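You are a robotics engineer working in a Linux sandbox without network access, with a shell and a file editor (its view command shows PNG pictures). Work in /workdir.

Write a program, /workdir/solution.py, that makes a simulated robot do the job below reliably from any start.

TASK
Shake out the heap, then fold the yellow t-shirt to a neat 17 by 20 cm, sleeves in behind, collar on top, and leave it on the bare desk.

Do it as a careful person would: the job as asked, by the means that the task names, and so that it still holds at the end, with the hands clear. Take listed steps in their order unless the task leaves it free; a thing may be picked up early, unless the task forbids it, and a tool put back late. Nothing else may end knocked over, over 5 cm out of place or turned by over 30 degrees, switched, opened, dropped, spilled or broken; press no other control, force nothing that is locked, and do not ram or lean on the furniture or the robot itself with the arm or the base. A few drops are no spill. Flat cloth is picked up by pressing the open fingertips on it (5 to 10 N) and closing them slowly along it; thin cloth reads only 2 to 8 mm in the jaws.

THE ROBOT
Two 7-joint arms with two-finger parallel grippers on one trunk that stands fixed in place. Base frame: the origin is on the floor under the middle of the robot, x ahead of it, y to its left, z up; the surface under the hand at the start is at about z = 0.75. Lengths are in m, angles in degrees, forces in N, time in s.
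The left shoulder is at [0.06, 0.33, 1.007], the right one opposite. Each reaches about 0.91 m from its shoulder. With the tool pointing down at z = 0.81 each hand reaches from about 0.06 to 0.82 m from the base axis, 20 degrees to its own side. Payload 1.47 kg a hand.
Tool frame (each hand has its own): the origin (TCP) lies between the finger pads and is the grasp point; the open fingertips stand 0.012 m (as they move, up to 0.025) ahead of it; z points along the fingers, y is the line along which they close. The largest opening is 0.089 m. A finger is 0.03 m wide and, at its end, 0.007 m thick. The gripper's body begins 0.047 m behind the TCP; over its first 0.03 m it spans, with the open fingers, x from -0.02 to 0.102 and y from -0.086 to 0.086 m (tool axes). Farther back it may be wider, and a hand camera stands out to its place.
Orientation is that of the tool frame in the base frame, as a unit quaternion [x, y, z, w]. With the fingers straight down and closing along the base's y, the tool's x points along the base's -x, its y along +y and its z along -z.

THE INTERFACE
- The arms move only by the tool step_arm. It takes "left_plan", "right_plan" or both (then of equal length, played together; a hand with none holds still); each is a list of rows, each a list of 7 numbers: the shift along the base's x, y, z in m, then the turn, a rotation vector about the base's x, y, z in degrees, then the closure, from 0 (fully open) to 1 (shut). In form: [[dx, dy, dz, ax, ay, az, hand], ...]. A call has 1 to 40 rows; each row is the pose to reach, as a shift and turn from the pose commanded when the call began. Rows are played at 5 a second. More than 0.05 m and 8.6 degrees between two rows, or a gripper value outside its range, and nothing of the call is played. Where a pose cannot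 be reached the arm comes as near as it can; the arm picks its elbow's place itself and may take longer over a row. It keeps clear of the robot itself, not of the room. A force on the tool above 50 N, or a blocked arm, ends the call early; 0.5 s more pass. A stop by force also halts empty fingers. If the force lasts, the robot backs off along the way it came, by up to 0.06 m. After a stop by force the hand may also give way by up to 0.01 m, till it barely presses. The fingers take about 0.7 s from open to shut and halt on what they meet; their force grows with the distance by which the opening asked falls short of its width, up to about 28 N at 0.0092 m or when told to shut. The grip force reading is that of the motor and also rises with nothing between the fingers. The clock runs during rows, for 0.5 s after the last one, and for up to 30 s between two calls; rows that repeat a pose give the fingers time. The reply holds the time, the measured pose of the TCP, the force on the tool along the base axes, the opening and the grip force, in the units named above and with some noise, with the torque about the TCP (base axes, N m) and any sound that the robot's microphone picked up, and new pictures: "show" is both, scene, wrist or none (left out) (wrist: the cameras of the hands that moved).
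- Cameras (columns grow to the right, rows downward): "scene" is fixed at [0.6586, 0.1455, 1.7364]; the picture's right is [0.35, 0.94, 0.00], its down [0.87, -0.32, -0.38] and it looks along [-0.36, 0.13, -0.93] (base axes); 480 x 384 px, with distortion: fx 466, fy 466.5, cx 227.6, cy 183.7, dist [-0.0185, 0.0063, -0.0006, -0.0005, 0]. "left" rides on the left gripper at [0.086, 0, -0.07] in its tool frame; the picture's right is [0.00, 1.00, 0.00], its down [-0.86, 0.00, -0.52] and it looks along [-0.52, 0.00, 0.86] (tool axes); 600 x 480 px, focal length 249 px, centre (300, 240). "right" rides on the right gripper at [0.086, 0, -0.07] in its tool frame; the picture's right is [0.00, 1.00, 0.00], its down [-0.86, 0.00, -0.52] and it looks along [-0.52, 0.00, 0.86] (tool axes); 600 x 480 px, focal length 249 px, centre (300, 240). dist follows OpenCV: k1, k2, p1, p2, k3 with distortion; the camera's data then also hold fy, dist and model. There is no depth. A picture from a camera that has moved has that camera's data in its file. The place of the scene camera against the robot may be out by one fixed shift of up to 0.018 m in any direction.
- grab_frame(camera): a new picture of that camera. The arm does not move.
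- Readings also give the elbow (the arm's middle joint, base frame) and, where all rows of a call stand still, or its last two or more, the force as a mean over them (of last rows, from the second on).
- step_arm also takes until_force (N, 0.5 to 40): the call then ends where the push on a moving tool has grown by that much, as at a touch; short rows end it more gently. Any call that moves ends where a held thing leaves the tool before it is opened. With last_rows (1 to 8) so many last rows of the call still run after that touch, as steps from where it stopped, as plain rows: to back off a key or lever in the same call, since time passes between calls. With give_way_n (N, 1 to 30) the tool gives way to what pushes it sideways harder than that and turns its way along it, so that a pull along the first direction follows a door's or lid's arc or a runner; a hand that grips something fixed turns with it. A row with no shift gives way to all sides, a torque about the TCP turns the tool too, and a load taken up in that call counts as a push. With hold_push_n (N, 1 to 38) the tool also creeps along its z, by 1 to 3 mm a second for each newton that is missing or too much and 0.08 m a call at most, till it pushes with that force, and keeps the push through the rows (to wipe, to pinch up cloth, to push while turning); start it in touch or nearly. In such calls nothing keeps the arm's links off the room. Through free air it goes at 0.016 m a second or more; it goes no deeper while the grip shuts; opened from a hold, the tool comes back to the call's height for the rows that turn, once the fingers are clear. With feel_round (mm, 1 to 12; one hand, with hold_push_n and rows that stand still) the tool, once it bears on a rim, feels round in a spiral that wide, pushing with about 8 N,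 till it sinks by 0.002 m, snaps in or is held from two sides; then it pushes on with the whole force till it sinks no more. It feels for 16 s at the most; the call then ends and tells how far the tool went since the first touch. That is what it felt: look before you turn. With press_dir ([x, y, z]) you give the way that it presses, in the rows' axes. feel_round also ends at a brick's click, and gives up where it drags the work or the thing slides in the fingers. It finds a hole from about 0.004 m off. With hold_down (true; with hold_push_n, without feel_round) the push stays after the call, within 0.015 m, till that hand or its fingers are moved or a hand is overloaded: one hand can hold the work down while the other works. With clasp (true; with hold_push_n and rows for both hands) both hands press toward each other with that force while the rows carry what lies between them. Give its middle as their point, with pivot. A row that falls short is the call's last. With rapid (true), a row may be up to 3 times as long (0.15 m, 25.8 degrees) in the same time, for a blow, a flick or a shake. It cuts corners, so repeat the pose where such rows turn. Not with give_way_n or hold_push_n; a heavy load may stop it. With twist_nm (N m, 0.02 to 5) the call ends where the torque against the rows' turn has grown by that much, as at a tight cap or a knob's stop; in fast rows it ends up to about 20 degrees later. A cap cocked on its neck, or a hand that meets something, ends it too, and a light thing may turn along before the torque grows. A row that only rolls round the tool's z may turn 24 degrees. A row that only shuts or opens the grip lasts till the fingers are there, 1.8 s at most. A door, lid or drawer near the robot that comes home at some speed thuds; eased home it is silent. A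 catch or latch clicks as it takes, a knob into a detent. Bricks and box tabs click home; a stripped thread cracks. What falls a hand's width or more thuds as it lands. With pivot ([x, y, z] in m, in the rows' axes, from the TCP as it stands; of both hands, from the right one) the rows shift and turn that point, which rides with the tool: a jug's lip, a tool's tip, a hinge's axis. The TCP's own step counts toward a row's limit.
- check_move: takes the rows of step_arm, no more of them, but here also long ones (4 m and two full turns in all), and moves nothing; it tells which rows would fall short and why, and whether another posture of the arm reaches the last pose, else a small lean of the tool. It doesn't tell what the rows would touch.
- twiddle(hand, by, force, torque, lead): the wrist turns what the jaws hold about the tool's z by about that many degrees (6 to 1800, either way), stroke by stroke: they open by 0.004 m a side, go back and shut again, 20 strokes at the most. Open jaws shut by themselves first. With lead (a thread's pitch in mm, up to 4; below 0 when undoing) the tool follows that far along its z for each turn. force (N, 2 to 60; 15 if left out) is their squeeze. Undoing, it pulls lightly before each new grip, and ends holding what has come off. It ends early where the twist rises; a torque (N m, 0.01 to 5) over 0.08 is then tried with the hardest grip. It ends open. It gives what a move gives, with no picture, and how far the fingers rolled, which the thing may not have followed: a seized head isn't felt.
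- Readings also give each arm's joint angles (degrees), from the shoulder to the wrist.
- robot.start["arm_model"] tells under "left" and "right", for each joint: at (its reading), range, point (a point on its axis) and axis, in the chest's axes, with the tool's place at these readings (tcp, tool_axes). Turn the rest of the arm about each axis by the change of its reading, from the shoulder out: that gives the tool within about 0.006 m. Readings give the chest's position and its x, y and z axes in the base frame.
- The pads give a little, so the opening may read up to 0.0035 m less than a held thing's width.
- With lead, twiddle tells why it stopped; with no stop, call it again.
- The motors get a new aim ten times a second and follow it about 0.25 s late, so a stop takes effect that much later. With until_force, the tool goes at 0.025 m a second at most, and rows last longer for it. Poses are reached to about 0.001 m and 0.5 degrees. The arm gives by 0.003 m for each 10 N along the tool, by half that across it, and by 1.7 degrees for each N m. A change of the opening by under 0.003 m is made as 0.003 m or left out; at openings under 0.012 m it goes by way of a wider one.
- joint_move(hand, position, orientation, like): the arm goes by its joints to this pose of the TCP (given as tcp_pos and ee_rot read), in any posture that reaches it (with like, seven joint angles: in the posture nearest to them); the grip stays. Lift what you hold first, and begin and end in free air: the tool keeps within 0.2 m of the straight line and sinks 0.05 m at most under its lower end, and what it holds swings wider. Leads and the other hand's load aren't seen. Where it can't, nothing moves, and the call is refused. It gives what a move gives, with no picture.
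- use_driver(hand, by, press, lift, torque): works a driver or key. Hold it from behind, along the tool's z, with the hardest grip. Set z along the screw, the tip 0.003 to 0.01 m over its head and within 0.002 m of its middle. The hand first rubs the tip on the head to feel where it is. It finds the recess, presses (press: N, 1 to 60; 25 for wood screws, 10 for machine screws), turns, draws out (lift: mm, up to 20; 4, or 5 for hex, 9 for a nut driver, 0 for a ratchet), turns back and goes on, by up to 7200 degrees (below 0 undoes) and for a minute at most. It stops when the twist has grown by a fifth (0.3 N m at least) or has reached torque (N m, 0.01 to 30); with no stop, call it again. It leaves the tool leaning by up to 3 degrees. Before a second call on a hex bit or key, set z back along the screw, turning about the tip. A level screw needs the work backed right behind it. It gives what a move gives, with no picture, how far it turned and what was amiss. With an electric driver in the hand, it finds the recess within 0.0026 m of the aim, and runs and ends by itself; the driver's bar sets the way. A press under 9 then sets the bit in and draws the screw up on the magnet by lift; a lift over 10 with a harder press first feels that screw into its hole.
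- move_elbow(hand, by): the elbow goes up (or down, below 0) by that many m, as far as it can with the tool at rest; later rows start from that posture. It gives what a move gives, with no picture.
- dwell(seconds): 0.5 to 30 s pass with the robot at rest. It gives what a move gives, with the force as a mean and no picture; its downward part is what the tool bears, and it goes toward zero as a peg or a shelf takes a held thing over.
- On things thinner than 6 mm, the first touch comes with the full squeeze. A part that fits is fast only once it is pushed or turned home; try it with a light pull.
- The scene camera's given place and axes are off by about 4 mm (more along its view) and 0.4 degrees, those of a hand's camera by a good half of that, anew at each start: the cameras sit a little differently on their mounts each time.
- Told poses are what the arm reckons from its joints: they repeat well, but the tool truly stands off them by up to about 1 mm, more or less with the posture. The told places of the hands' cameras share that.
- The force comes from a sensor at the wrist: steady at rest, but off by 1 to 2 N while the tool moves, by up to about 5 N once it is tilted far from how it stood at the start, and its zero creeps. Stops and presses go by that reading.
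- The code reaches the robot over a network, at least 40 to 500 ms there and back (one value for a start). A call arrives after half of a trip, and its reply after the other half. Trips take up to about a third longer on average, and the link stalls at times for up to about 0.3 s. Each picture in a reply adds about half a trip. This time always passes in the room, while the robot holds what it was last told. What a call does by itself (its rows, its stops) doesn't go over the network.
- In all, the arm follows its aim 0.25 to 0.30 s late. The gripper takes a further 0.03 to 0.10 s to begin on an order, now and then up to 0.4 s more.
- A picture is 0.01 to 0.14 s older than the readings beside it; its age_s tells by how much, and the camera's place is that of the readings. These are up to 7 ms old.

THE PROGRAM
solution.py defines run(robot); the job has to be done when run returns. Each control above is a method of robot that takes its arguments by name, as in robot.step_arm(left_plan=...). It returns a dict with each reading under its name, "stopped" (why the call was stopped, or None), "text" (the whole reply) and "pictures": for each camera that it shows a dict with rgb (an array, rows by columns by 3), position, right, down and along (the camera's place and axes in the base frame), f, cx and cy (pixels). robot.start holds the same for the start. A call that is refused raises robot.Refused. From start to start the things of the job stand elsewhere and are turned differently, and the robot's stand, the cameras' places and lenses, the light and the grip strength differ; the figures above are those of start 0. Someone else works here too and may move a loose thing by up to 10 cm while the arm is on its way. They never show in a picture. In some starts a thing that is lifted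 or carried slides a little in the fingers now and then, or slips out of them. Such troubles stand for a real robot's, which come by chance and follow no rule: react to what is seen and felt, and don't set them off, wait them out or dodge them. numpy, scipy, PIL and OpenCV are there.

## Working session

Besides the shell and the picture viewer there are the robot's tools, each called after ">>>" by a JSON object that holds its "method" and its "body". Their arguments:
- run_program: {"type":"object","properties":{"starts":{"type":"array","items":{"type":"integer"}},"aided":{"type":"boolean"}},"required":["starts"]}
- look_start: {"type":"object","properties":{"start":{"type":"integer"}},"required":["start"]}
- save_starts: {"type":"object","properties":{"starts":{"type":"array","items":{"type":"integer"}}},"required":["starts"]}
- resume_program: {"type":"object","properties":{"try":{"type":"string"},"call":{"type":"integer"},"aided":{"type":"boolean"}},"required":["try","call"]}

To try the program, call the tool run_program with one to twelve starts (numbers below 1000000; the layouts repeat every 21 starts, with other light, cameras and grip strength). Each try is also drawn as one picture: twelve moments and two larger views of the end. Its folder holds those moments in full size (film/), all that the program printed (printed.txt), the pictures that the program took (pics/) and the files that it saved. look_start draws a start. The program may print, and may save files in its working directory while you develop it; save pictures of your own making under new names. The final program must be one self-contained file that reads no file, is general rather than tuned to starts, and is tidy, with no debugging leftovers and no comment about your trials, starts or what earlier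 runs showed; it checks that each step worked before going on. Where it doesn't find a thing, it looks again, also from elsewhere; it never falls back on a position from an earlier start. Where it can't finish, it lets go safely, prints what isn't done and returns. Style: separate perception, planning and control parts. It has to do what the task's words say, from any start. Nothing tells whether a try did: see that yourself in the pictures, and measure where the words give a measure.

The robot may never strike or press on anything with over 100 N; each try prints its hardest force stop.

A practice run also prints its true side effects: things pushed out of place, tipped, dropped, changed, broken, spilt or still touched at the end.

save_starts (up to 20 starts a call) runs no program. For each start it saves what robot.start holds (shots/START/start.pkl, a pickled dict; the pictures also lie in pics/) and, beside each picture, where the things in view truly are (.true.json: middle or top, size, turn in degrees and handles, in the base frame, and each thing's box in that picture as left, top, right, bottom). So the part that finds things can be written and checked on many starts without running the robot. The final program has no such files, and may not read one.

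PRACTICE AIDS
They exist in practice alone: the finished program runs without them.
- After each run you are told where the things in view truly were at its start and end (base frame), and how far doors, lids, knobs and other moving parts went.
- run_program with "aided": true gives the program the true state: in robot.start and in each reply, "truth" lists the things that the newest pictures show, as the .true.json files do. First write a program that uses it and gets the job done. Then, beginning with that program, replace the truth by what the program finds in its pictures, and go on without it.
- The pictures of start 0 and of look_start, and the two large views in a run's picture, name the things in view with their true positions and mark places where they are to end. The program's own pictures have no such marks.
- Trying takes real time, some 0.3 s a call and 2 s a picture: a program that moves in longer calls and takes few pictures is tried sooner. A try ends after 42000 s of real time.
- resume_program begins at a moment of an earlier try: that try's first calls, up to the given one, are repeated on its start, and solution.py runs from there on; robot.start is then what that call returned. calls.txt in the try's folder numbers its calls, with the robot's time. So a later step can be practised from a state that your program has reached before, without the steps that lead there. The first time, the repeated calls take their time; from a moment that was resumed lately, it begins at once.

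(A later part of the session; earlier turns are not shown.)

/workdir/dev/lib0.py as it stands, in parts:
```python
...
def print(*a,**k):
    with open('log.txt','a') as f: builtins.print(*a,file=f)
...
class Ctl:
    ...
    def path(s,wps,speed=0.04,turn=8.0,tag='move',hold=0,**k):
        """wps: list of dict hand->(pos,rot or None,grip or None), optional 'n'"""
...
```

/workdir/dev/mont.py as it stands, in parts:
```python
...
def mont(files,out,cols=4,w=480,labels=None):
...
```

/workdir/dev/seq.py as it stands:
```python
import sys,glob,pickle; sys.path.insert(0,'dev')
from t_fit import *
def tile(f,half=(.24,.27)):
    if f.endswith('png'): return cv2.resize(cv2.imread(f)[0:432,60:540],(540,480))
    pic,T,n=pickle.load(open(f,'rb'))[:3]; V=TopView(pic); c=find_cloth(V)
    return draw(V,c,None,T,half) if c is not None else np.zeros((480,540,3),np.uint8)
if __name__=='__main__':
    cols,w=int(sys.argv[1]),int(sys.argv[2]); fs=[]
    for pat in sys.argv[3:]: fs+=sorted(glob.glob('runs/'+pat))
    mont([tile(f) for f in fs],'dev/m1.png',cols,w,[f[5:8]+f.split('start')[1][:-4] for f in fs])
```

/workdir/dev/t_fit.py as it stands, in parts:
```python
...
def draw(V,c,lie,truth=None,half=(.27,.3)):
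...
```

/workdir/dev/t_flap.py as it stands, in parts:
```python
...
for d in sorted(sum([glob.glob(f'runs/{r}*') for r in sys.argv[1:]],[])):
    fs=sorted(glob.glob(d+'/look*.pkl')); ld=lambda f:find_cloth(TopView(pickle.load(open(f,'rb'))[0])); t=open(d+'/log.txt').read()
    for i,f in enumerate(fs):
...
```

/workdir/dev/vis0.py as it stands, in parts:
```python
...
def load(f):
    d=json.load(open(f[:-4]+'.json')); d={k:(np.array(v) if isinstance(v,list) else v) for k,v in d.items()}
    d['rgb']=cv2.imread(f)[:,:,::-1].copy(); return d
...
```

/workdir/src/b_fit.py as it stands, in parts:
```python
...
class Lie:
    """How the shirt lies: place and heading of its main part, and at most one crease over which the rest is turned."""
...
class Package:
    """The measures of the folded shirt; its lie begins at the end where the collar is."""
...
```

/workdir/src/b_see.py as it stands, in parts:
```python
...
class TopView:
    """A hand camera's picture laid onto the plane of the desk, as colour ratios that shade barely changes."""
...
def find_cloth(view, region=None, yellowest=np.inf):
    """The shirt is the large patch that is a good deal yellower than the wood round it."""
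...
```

View /workdir/dev/m1.png

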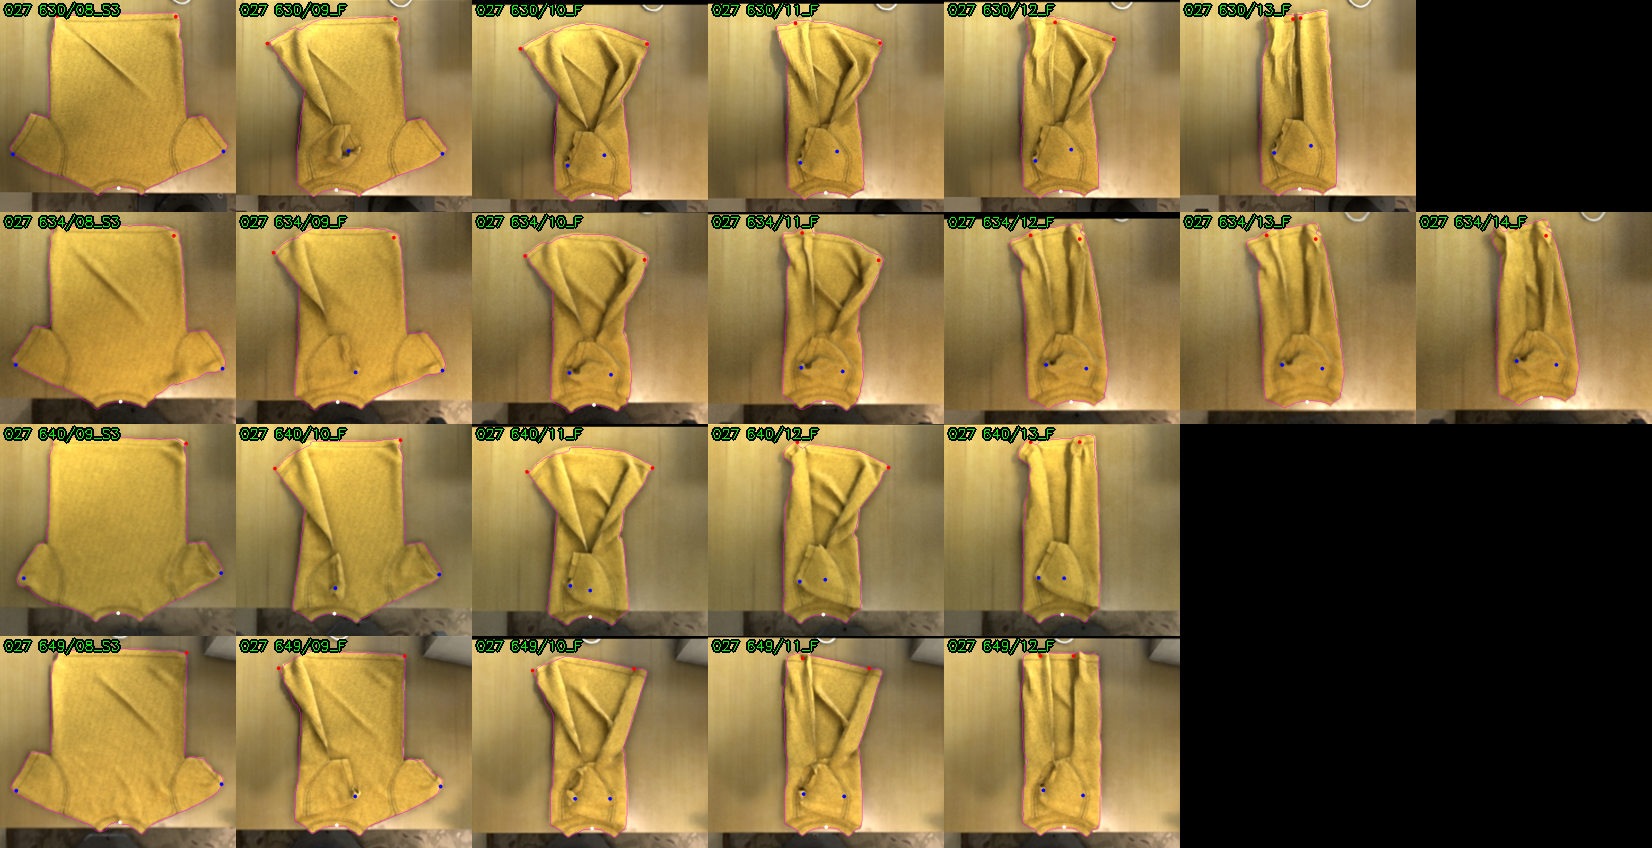

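```bash
cd /workdir; cat dev/t_pack.py dev/t_fit.py dev/ed.py; python3 - <<'E'
import pickle
p,T,n=pickle.load(open('/workdir/runs/027_start644/look14_X.pkl','rb')); print(T)
E
```

```text
import sys,glob,pickle,re; sys.path[:0]=['.','dev']
from solution import *
for d in sorted(sum([glob.glob(f'runs/{r}*') for r in sys.argv[1:]],[])):
    t=open(d+'/log.txt').read()
    for m in re.finditer(r'LOOK (\d+) \S+ call \d+\n(?:(?:#|NOTE|   TEXT).*\n)*PACKAGE',t):
        pic,T,n=pickle.load(open(glob.glob(d+'/look%02d*'%int(m[1]))[0],'rb')); c=find_cloth(TopView(pic,.012)); p=Package(c,Lie([*c.centre,np.pi]))
        print(d[5:],m[1],'neck z',T and T['neck'][2],np.round([p.width,p.length,p.fullness],3),p.collar_on_top,round(heading(-p.lie.along)))
import sys,glob,time; sys.path.insert(0,'dev')
from t_see import *
exec(open('src/b_fit.py').read())
def draw(V,c,lie,truth=None,half=(.27,.3)):
    im=V.rgb[:,:,::-1].astype(np.float32); im=np.clip(im*235/np.percentile(im,99.7),0,255).astype(np.uint8).copy()
    im=cv2.resize(im,None,fx=2,fy=2,interpolation=cv2.INTER_CUBIC)
    px=lambda p: np.round(to_cell(p)[...,::-1]*2+.5).astype(np.int32)
    cv2.polylines(im,[px(c.outline)],True,(255,0,255),1)
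    if lie is not None:
        R=resample(OUTLINE,400)
        for p,b in zip(px(lie.place(R)),lie.beyond(lie.spread(R))>0): cv2.circle(im,tuple(p),1,(255,255,0) if b else (0,255,0),-1)
    if truth:
        for p,k in zip(truth['own_corners']+[truth['neck']],'ABCDN'):
            cv2.circle(im,tuple(px(np.array(p))),4,(0,0,255) if k in 'AB' else (255,0,0) if k in 'CD' else (255,255,255),-1)
    a,b=(2*to_cell(c.centre-half)).astype(int),(2*to_cell(c.centre+half)).astype(int)
    im=cv2.copyMakeBorder(im,300,300,300,300,cv2.BORDER_CONSTANT)[a[0]+300:b[0]+300,a[1]+300:b[1]+300]
    return im[::-1,::-1].copy()
if __name__=='__main__':
    ims=[];L=[]
    for f in ['runs/006_start22/pics/029_left.png','runs/006_start22/pics/029_right.png',sorted(glob.glob('runs/007_start22/pics/*left.png'))[-1]]:
        V=TopView(load(f)); c=find_cloth(V)
        for cr in (False,True):
            t=time.time(); lie=fit_lie(c,cr); ims.append(draw(V,c,lie)); L.append(f'{lie.error:.4f} {lie.worst:.3f} {time.time()-t:.1f}s')
    mont(ims,'dev/m1.png',3,560,L)
def sub(p,*pairs):
    p='/workdir/'+p; s=open(p).read()
    for a,b in zip(pairs[::2],pairs[1::2]):
        assert s.count(a)==1,(p,a,s.count(a))
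        s=s.replace(a,b)
    open(p,'w').write(s)
def between(p,a,b,new):
    p='/workdir/'+p; s=open(p).read(); i=s.index(a); j=s.index(b,i) if b else len(s); open(p,'w').write(s[:i]+new+s[j:])
{'name': 'yellow t-shirt', 'centre': [0.55, 0.292, 0.763], 'corners': [[0.654, 0.363, 0.754], [0.485, 0.385, 0.76], [0.461, 0.214, 0.768], [0.641, 0.209, 0.763]], 'top_z': 0.791, 'own_corners': [[0.642, 0.318, 0.76], [0.638, 0.258, 0.77], [0.538, 0.25, 0.765], [0.594, 0.288, 0.756]], 'lies_open': 0.27, 'neck': [0.622, 0.274, 0.755]}
```

```bash
cd /workdir; cat > dev/packs.py <<'E'
import sys,glob,pickle,re; sys.path.insert(0,'dev')
from seq import *
def packs(runs):
  for d in sorted(sum([glob.glob(f'runs/{r}*') for r in runs.split(',')],[])):
    for f in sorted(glob.glob(d+'/look*.pkl')):
        if not re.search('_(X|F|survey)',f): continue
        pic,T,n=pickle.load(open(f,'rb'))[:3]
        if not T or not .22<T['lies_open']<.36 or T['top_z']>.83 or ('survey' in f and d[5:8] in('018','026','027')): continue
        c=find_cloth(TopView(pic,.012))
        if c is None or not c.whole: continue
        yield f[5:8]+' '+f.split('start')[1].replace('look','')[:6],c,T
def size(T):
    k=np.array(T['corners'])[:,:2]; s=np.linalg.norm(k-np.roll(k,1,0),axis=1); return s
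if __name__=='__main__':
    ims=[];L=[]
    for name,c,T in packs(sys.argv[1]):
        p=Package(c,Lie([*c.centre,np.pi]))
        print(name,'top',T['top_z'],'neck',T['neck'][2],'open',T['lies_open'],size(T).round(3),np.round([p.width,p.length,p.fullness],3),p.collar_on_top)
        ims.append(cv2.resize(draw(c.view,c,None,T,(.125,.125)),None,fx=2,fy=2,interpolation=cv2.INTER_CUBIC)); L.append(name+' %d'%(1e3*T['neck'][2]-750))
    w=int(sys.argv[2]); mont(ims,'dev/m1.png',min(len(ims),1900//w),w,L)
E
python3 dev/packs.py 018,019,02 300
```

```text
018 525/16 top 0.792 neck 0.785 open 0.27 [0.162 0.182 0.111 0.203] [0.211 0.169 0.789] False
020 536/07 top 0.796 neck 0.752 open 0.3 [0.156 0.177 0.188 0.168] [0.202 0.207 0.854] True
021 536/05 top 0.796 neck 0.779 open 0.29 [0.162 0.166 0.162 0.194] [0.201 0.198 0.858] False
023 536/05 top 0.8 neck 0.759 open 0.29 [0.18  0.161 0.173 0.17 ] [0.207 0.189 0.877] True
024 536/04 top 0.789 neck 0.764 open 0.28 [0.174 0.157 0.162 0.165] [0.194 0.186 0.882] True
026 588/17 top 0.804 neck 0.789 open 0.26 [0.148 0.173 0.159 0.174] [0.167 0.182 0.89 ] False
026 598/16 top 0.797 neck 0.765 open 0.28 [0.183 0.16  0.147 0.196] [0.189 0.199 0.872] True
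026 605/17 top 0.812 neck 0.787 open 0.27 [0.147 0.172 0.171 0.18 ] [0.178 0.189 0.908] False
026 610/19 top 0.81 neck 0.792 open 0.28 [0.154 0.184 0.146 0.172] [0.191 0.197 0.828] False
027 630/16 top 0.794 neck 0.774 open 0.23 [0.145 0.166 0.14  0.182] [0.154 0.182 0.894] True
027 634/16 top 0.803 neck 0.782 open 0.25 [0.184 0.134 0.17  0.158] [0.163 0.191 0.893] True
027 635/16 top 0.801 neck 0.772 open 0.28 [0.174 0.162 0.194 0.159] [0.175 0.197 0.915] False
027 635/18 top 0.785 neck 0.756 open 0.27 [0.175 0.169 0.174 0.165] [0.178 0.188 0.876] True
027 640/16 top 0.798 neck 0.759 open 0.25 [0.179 0.154 0.163 0.149] [0.162 0.192 0.901] False
027 640/18 top 0.795 neck 0.756 open 0.25 [0.159 0.154 0.157 0.18 ] [0.165 0.19  0.88 ] False
027 640/20 top 0.794 neck 0.755 open 0.25 [0.157 0.155 0.157 0.179] [0.171 0.189 0.868] False
027 641/15 top 0.801 neck 0.767 open 0.27 [0.194 0.154 0.163 0.157] [0.167 0.197 0.925] False
027 641/17 top 0.797 neck 0.763 open 0.26 [0.163 0.16  0.157 0.181] [0.169 0.195 0.864] False
027 641/19 top 0.796 neck 0.77 open 0.25 [0.156 0.158 0.157 0.18 ] [0.173 0.193 0.792] False
027 644/14 top 0.791 neck 0.755 open 0.27 [0.155 0.17  0.173 0.18 ] [0.172 0.189 0.902] False
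027 644/16 top 0.788 neck 0.756 open 0.27 [0.162 0.165 0.173 0.179] [0.175 0.184 0.895] False
027 644/18 top 0.79 neck 0.738 open 0.23 [0.155 0.124 0.17  0.176] [0.178 0.177 0.704] False
```

View /workdir/dev/m1.png

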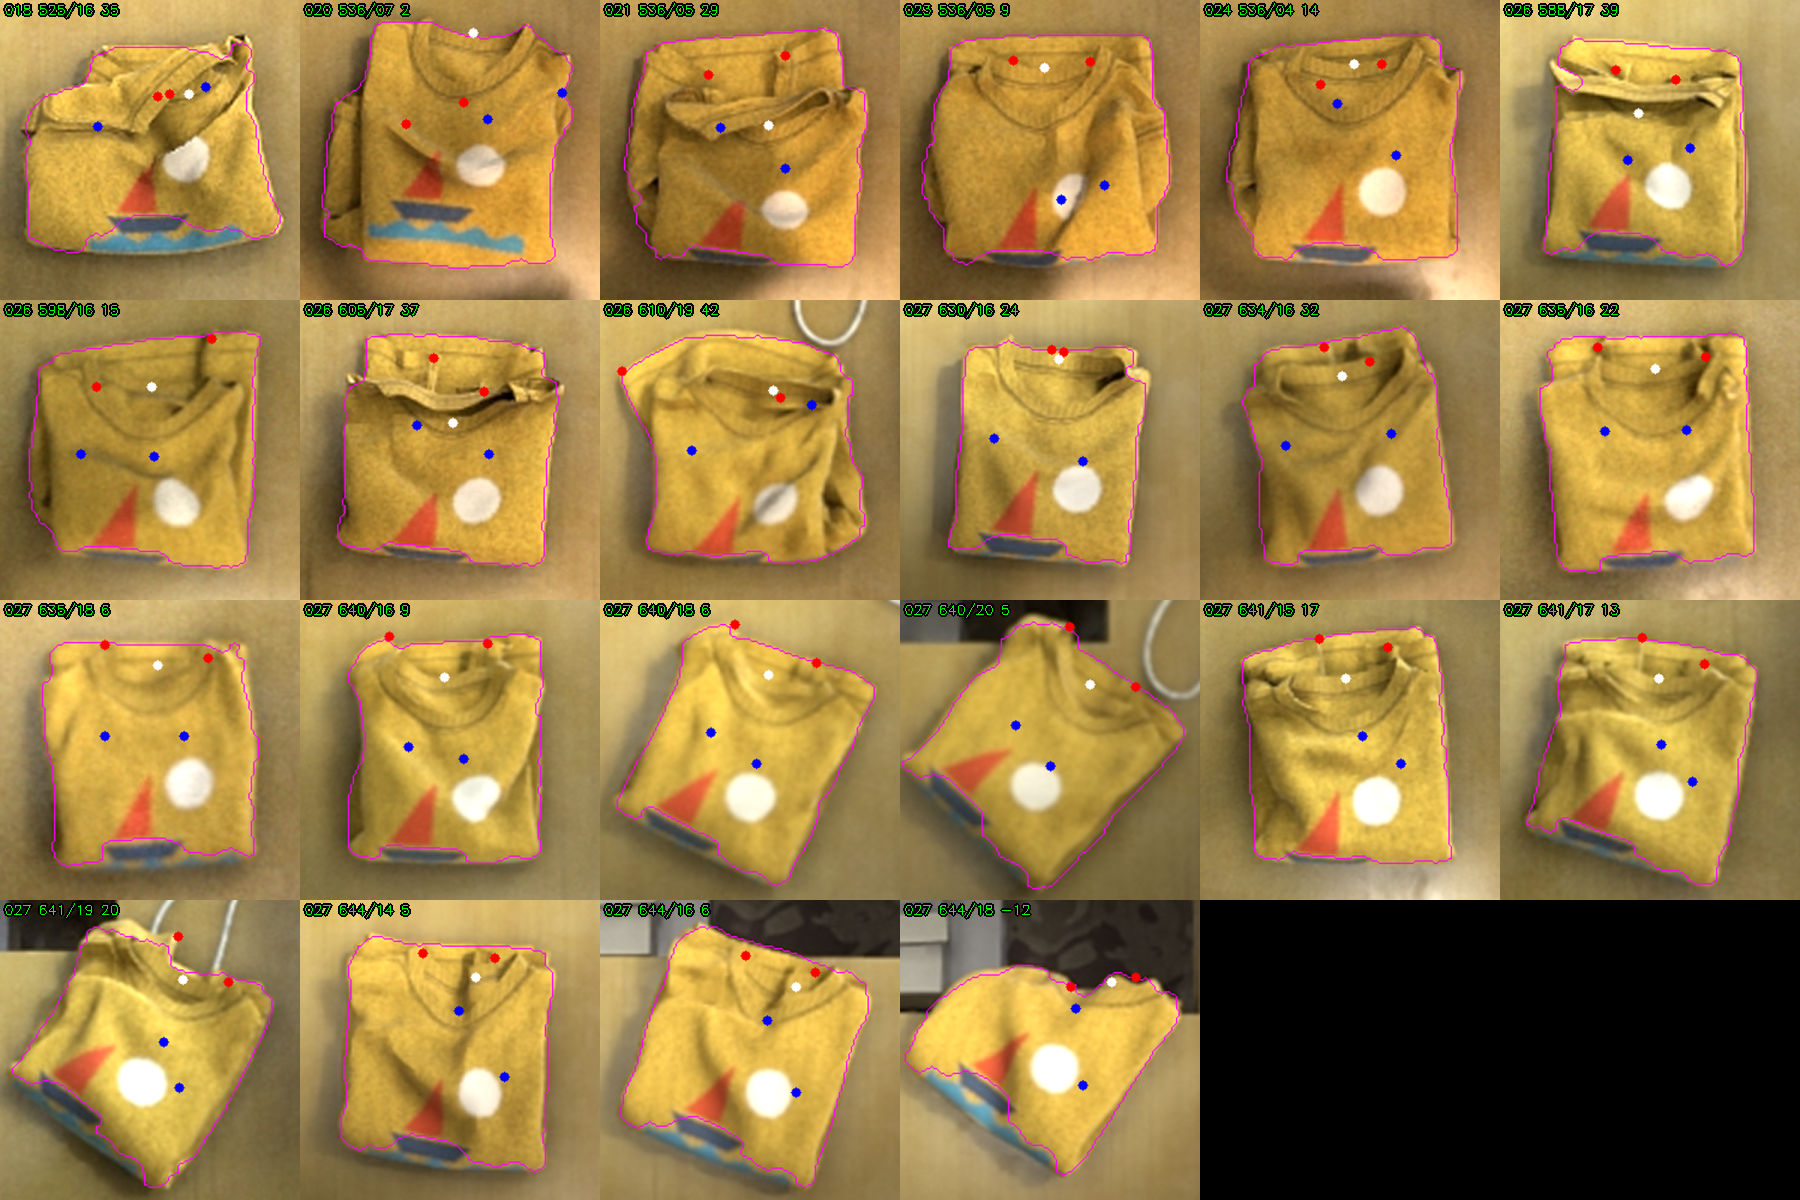

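```bash
cd /workdir; python3 - <<'E'
import cv2,numpy as np
ims=[]
for n in (630,634,635,649):
    im=cv2.imread(f'runs/027_start{n}/film.png'); print(im.shape)
    ims.append(im[int(im.shape[0]*.5):])
cv2.imwrite('dev/m1.png',cv2.resize(np.vstack([np.hstack(ims[:2]),np.hstack(ims[2:])]),None,fx=.7,fy=.7,interpolation=cv2.INTER_AREA))
E
python3 -c "
import pickle;print(pickle.load(open('/workdir/runs/027_start644/look04_survey.pkl','rb'))[1])"
```

```text
(1000, 1280, 3)
(1000, 1280, 3)
(1000, 1280, 3)
(1000, 1280, 3)
{'name': 'yellow t-shirt', 'centre': [0.468, 0.454, 0.784], 'corners': [[0.556, 0.513, 0.753], [0.417, 0.562, 0.758], [0.392, 0.379, 0.759], [0.541, 0.381, 0.765]], 'top_z': 0.866, 'own_corners': [[0.377, 0.409, 0.753], [0.468, 0.418, 0.751], [0.546, 0.392, 0.754], [0.421, 0.544, 0.751]], 'lies_open': 0.23, 'neck': [0.556, 0.508, 0.761]}
```

View /workdir/dev/m1.png

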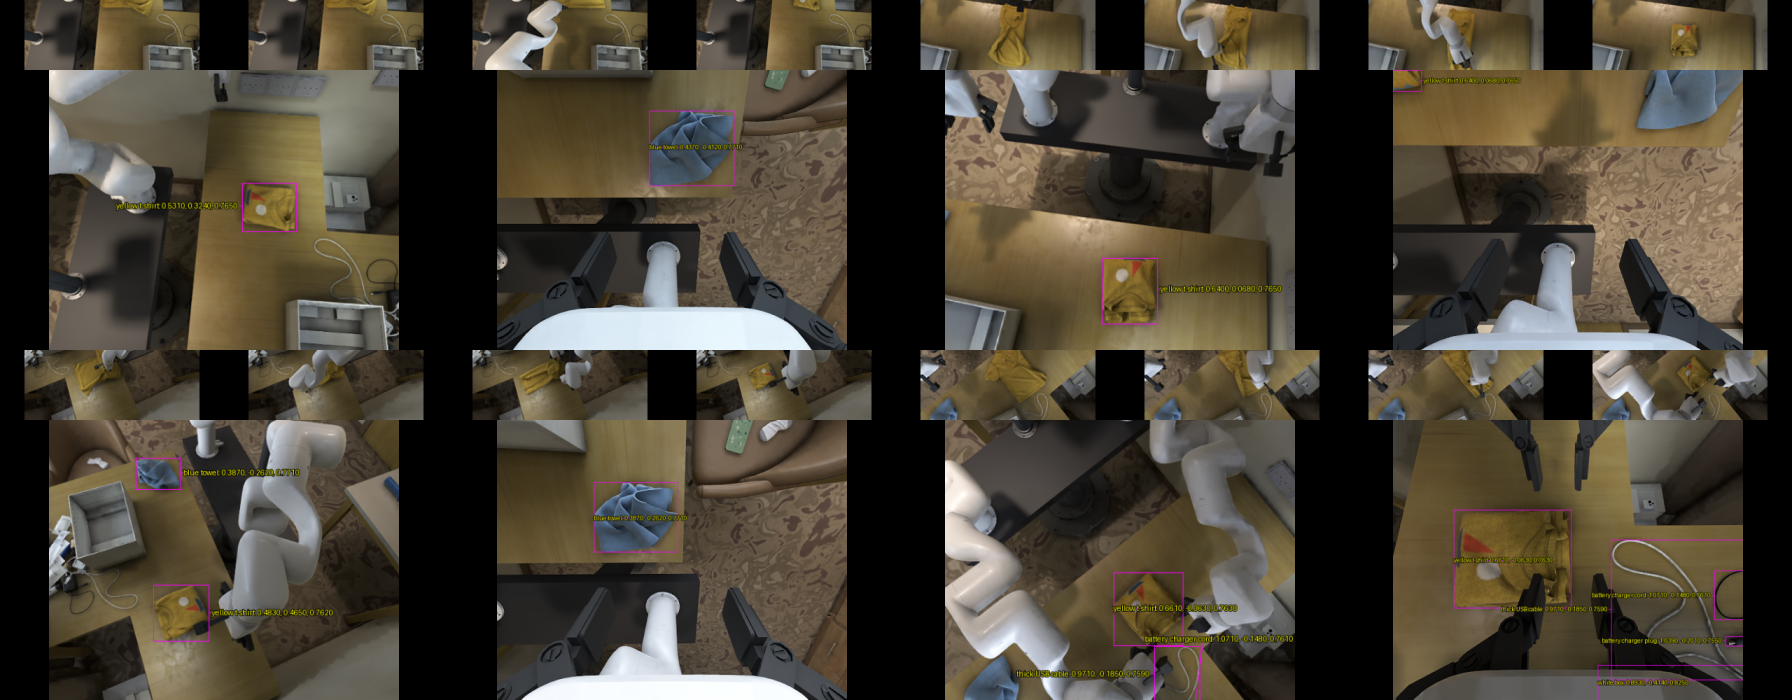

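```bash
cd /workdir; tail -22 runs/027_start649/log.txt | cut -c1-420; grep -h -B1 TEXT runs/027_start{632,638,641,643}/log.txt | grep -B1 'out of reach' | cut -c1-460
```

```text
#119 [2838] t=257.4 fold_across/travel/move l:[0.4802, 0.0675, 0.8889] F[-0.2, 0.1, -0.3] w0.0888 g0.1 q[36, 5, -9, 128, 29, 41, 95] r:[0.4733, -0.1698, 0.8895] F[-0.4, -0.2, -0.2] w0.0888 g0.1 q[50, -2, -36, 135, 27, 44, -95]
#120 [2839] t=259.0 pinch/travel/move l:[0.4799, 0.0167, 0.8034] F[-0.5, -0.4, -0.3] w0.0381 g0.1 q[37, 20, -4, 124, 38, 31, 92] r:[0.4741, -0.1185, 0.8034] F[0.1, -0.1, -0.2] w0.0375 g0.1 q[53, 14, -31, 133, 47, 36, -106]
#121 [2858] t=261.1 fold_across/pinch/move l:[0.4803, 0.0174, 0.7823] F[-0.4, 0.2, 1.1] w0.0381 g0.1 q[36, 22, -2, 124, 40, 28, 89]
#122 [2887] t=263.2 fold_across/pinch/move r:[0.4742, -0.1189, 0.7808] F[0.2, 0.0, 1.6] w0.0375 g0.1 q[51, 18, -28, 133, 52, 34, -111]
#123 [2981] t=269.6 fold/fold_across/pinch l:[0.483, 0.015, 0.7819] F[0.9, 0.3, 7.1] w0.0123 g1.3 q[36, 23, -2, 124, 40, 27, 89] r:[0.4761, -0.1171, 0.7809] F[1.3, -0.2, 6.9] w0.0129 g2.7 q[50, 18, -28, 132, 53, 34, -111]
#124 [3007] t=270.7 fold/fold_across/pinch l:[0.4801, 0.0159, 0.7827] F[-0.3, -0.5, 1.1] w0.0036 g8.1 q[36, 22, -2, 124, 40, 28, 89] r:[0.4738, -0.118, 0.7824] F[-0.1, 0.3, 0.8] w0.0051 g3.3 q[50, 18, -28, 133, 52, 34, -110]
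#125 [3069] t=274.1 fold/fold_across/move l:[0.4932, 0.0166, 0.9216] F[-0.3, 0.0, -0.2] w0.0033 g7.7 q[37, 9, -7, 118, 26, 46, 104] r:[0.4871, -0.1186, 0.9218] F[0.0, 0.4, -0.2] w0.0027 g27.9 q[52, 0, -32, 127, 25, 49, -87]
#126 grab_frame left
LOOK 14 X call 126
NOTE drawn (array([-15.,   6.]), 0, 2.8) draw 0.14
#127 [3140] t=277.8 fold_across/lay_over/move l:[0.7101, 0.0108, 0.8016] F[-0.7, -0.6, -0.4] w0.0036 g8.0 q[24, 59, -6, 58, 28, 59, 98] r:[0.7172, -0.126, 0.8011] F[-0.2, 0.3, 0.3] w0.0033 g28.1 q[28, 55, -27, 69, 47, 64, -101]
#128 [3160] t=278.9 lay_over/let_go/move l:[0.7102, 0.0107, 0.8012] F[-0.3, 0.0, -0.1] w0.0216 g0.0 q[24, 59, -6, 58, 28, 59, 98] r:[0.7172, -0.1263, 0.8006] F[0.1, -0.2, -0.1] w0.0219 g0.1 q[28, 55, -27, 69, 47, 63, -101]
#129 [3185] t=281.1 lay_over/let_go/move l:[0.7538, 0.0137, 0.8037] F[-0.3, -0.2, -0.2] w0.0216 g0.2 q[18, 80, 0, 21, 25, 72, 102] r:[0.7624, -0.1316, 0.8002] F[-0.1, -0.1, -0.1] w0.0219 g0.1 q[13, 66, -17, 49, 56, 72, -106]
#130 [3190] t=282.4 lay_over/let_go/move l:[0.7528, 0.0119, 0.8151] F[-0.3, 0.1, -0.2] w0.0216 g0.0 q[16, 76, 11, 26, 14, 71, 104] r:[0.7617, -0.1328, 0.8343] F[-0.2, 0.0, -0.1] w0.0219 g0.0 q[10, 64, -15, 50, 59, 75, -107]
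   TEXT ['left hand out of reach, approached as far as the arm can: row 1 (row 1: the arm is stretched; short by 0.023 m and 0.0 degrees)']
PRINT Setback: a pose was out of reach
#131 [3190] t=283.6 run/run/put_down l:[0.753, 0.0122, 0.8155] F[-0.5, -0.2, -0.2] w0.0396 g0.0 q[16, 76, 11, 26, 13, 70, 104] r:[0.7617, -0.1328, 0.8346] F[-0.2, -0.1, -0.2] w0.0399 g0.1 q[10, 64, -15, 50, 59, 75, -107]
#132 [3192] t=285.6 run/put_down/raise_straight l:[0.7517, 0.0138, 0.8631] F[-0.1, 0.0, -0.1] w0.0396 g0.0 q[15, 75, 13, 21, 12, 76, 106] r:[0.762, -0.1327, 0.9006] F[-0.4, -0.1, -0.5] w0.0399 g0.1 q[10, 60, -16, 47, 57, 80, -102]
   TEXT ['left hand out of reach, approached as far as the arm can: row 2 (row 2: the arm is stretched; short by 0.03 m and 0.0 degrees)']
#133 [3193] t=286.7 travel/park_left/move l:[0.7501, 0.0142, 0.8756] F[-0.4, 0.0, -0.3] w0.0396 g0.0 q[15, 73, 14, 23, 11, 76, 106]
   TEXT ['left hand out of reach, approached as far as the arm can: row 1 (row 1: the arm is stretched; short by 0.025 m and 0.0 degrees)']
PRINT Not done: the shirt is not folded.
#43 [1172] t=101.7 pinch/travel/move l:[0.346, 0.3437, 1.1036] F[0.0, 0.2, 0.2] w0.0348 g0.1 q[-19, -47, 10, 134, 9, 82, -12] r:[0.3481, 0.2286, 0.879] F[0.5, 0.3, 0.0] w0.0348 g0.0 q[35, 42, 39, 82, -28, 66, 18]
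   TEXT ['right hand out of reach, approached as far as the arm can: row 15 (row 15: the arm would meet the other arm; short by 0.042 m and 4.0 degrees)']
--
#45 [1185] t=107.2 run/shake_out/pinch r:[0.2584, 0.5185, 0.7799] F[-0.5, -0.3, 2.5] w0.0241 g0.6 q[66, 96, 59, 22, -79, 24, 20]
   TEXT ['right hand out of reach, approached as far as the arm can: row 1 (row 1: the arm is stretched; short by 0.0 m and 0.0 degrees)']
--
#63 [1772] t=151.2 run/draw_out/pinch l:[0.5991, 0.6033, 0.7776] F[0.1, -2.1, 7.2] w0.0135 g1.1 q[-37, 40, 12, 94, -10, 47, 6] r:[0.607, 0.3502, 0.7795] F[-1.1, 0.0, 4.8] w0.012 g0.3 q[46, 93, 24, 21, -36, 18, 12]
   TEXT ['right hand out of reach, approached as far as the arm can: row 2 (row 2: the arm is stretched; short by 0.0 m and 0.0 degrees)']
--
#107 [3274] t=249.6 run/lay_by_sleeves/pinch l:[0.4025, 0.5922, 0.7775] F[-0.6, -1.3, 7.1] w0.0129 g1.4 q[-49, 13, 12, 137, -5, 30, 4] r:[0.6292, 0.3324, 0.7789] F[-1.1, 1.5, 4.2] w0.0126 g1.2 q[45, 92, 19, 22, -29, 17, 10]
   TEXT ['right hand out of reach, approached as far as the arm can: row 2 (row 2: the arm is stretched; short by 0.0 m and 0.0 degrees)']
```

```bash
cd /workdir; cat dev/t_plan.py; python3 dev/t_plan.py 2>&1 | cut -c1-200; python3 - <<'E'
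import pickle,glob
s=pickle.load(open(glob.glob('/workdir/shots/*/start.pkl')[0],'rb')); print(s['arm_model']['left']['range'])
E
```

```text
import sys,time; sys.path[:0]=['.','dev']
import solution as S; from solution import *; from devhook import known_desk,CEN
for n in (0,1,3,5,7,8,10,11,13,14,15,17,18):
    D=known_desk(vars(S),n); t=time.time(); P=Planner(D); t=time.time()-t; o=np.array([D.near,D.left-.64]); r=lambda x:np.round(np.array(x)*100).astype(int)
    sp=P.spot; e2=P.sleeves_end; hem=Lie.with_hem_at(e2.spread((-0.265,0)),heading(e2.along))
    m=[P.margin(*P.trail(h)) for h in HANDS]+[P.margin(*P.laying(P.sheet_end,.26,.44)),P.margin(*P.laying(e2,.29,.34)),P.margin(P.hem_holds(hem)),P.margin(*P.tipping(hem,.27)),P.margin(*P.hanging()),P.margin(*P.drawing_out(sp)),P.margin(P.hem_holds(sp))]
    F=[P.side_fold(sp,s,*e) for e in (((0.05, 0.138), (0.05, 0.04)), ((0.25, 0.215), (0.27, -0.03))) for s in (-1,1)]
    lack=max(0,0.024-D.inset(sp.spread((.375,0)))); pk=Lie([*(sp.middle-sp.along*lack),sp.numbers[2]]); H=np.array([(.332,-.068),(.332,.068)]); dr=P.drawn(pk,H); po=P.at_shoulders(pk,H+(.019,0)); tr=P.collar_raising(dr,H)+P.collar_laying(dr,H)
    print(n,'%.1fs'%t,'v',r([P.trail_middle[h][1]-o[1] for h in HANDS]+[P.sheet_end.middle[1]-o[1]]),'e2',r(e2.spread((0,0))-o),'hem',r(sp.spread((0,0))-o),round(heading(-sp.along)),np.round(np.array(m)*1e3).astype(int),*[f'{h[0]}{a*1e3:.0f}/{y:.0f}' for a,h,y in F],'draw',r((dr.middle-pk.middle)@sp.along),round(P.margin(po,*tr)*1e3),*[int(tr[i][h].tilt) for i in (0,-1) for h in HANDS])
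D=known_desk(vars(S),5); P=Planner(D)
Traceback (most recent call last):
  File "/workdir/dev/t_plan.py", line 6, in <module>
    m=[P.margin(*P.trail(h)) for h in HANDS]+[P.margin(*P.laying(P.sheet_end,.26,.44)),P.margin(*P.laying(e2,.29,.34)),P.margin(P.hem_holds(hem)),P.margin(*P.tipping(hem,.27)),P.margin(*P.hanging()),P
                                                                                                                                                                                          ^^^^^^^^^
AttributeError: 'Planner' object has no attribute 'hanging'
[[-175.0, 175.0], [-116.0, 118.0], [-175.0, 175.0], [-3.0, 181.0], [-175.0, 175.0], [-95.0, 178.0], [-175.0, 175.0]]
```

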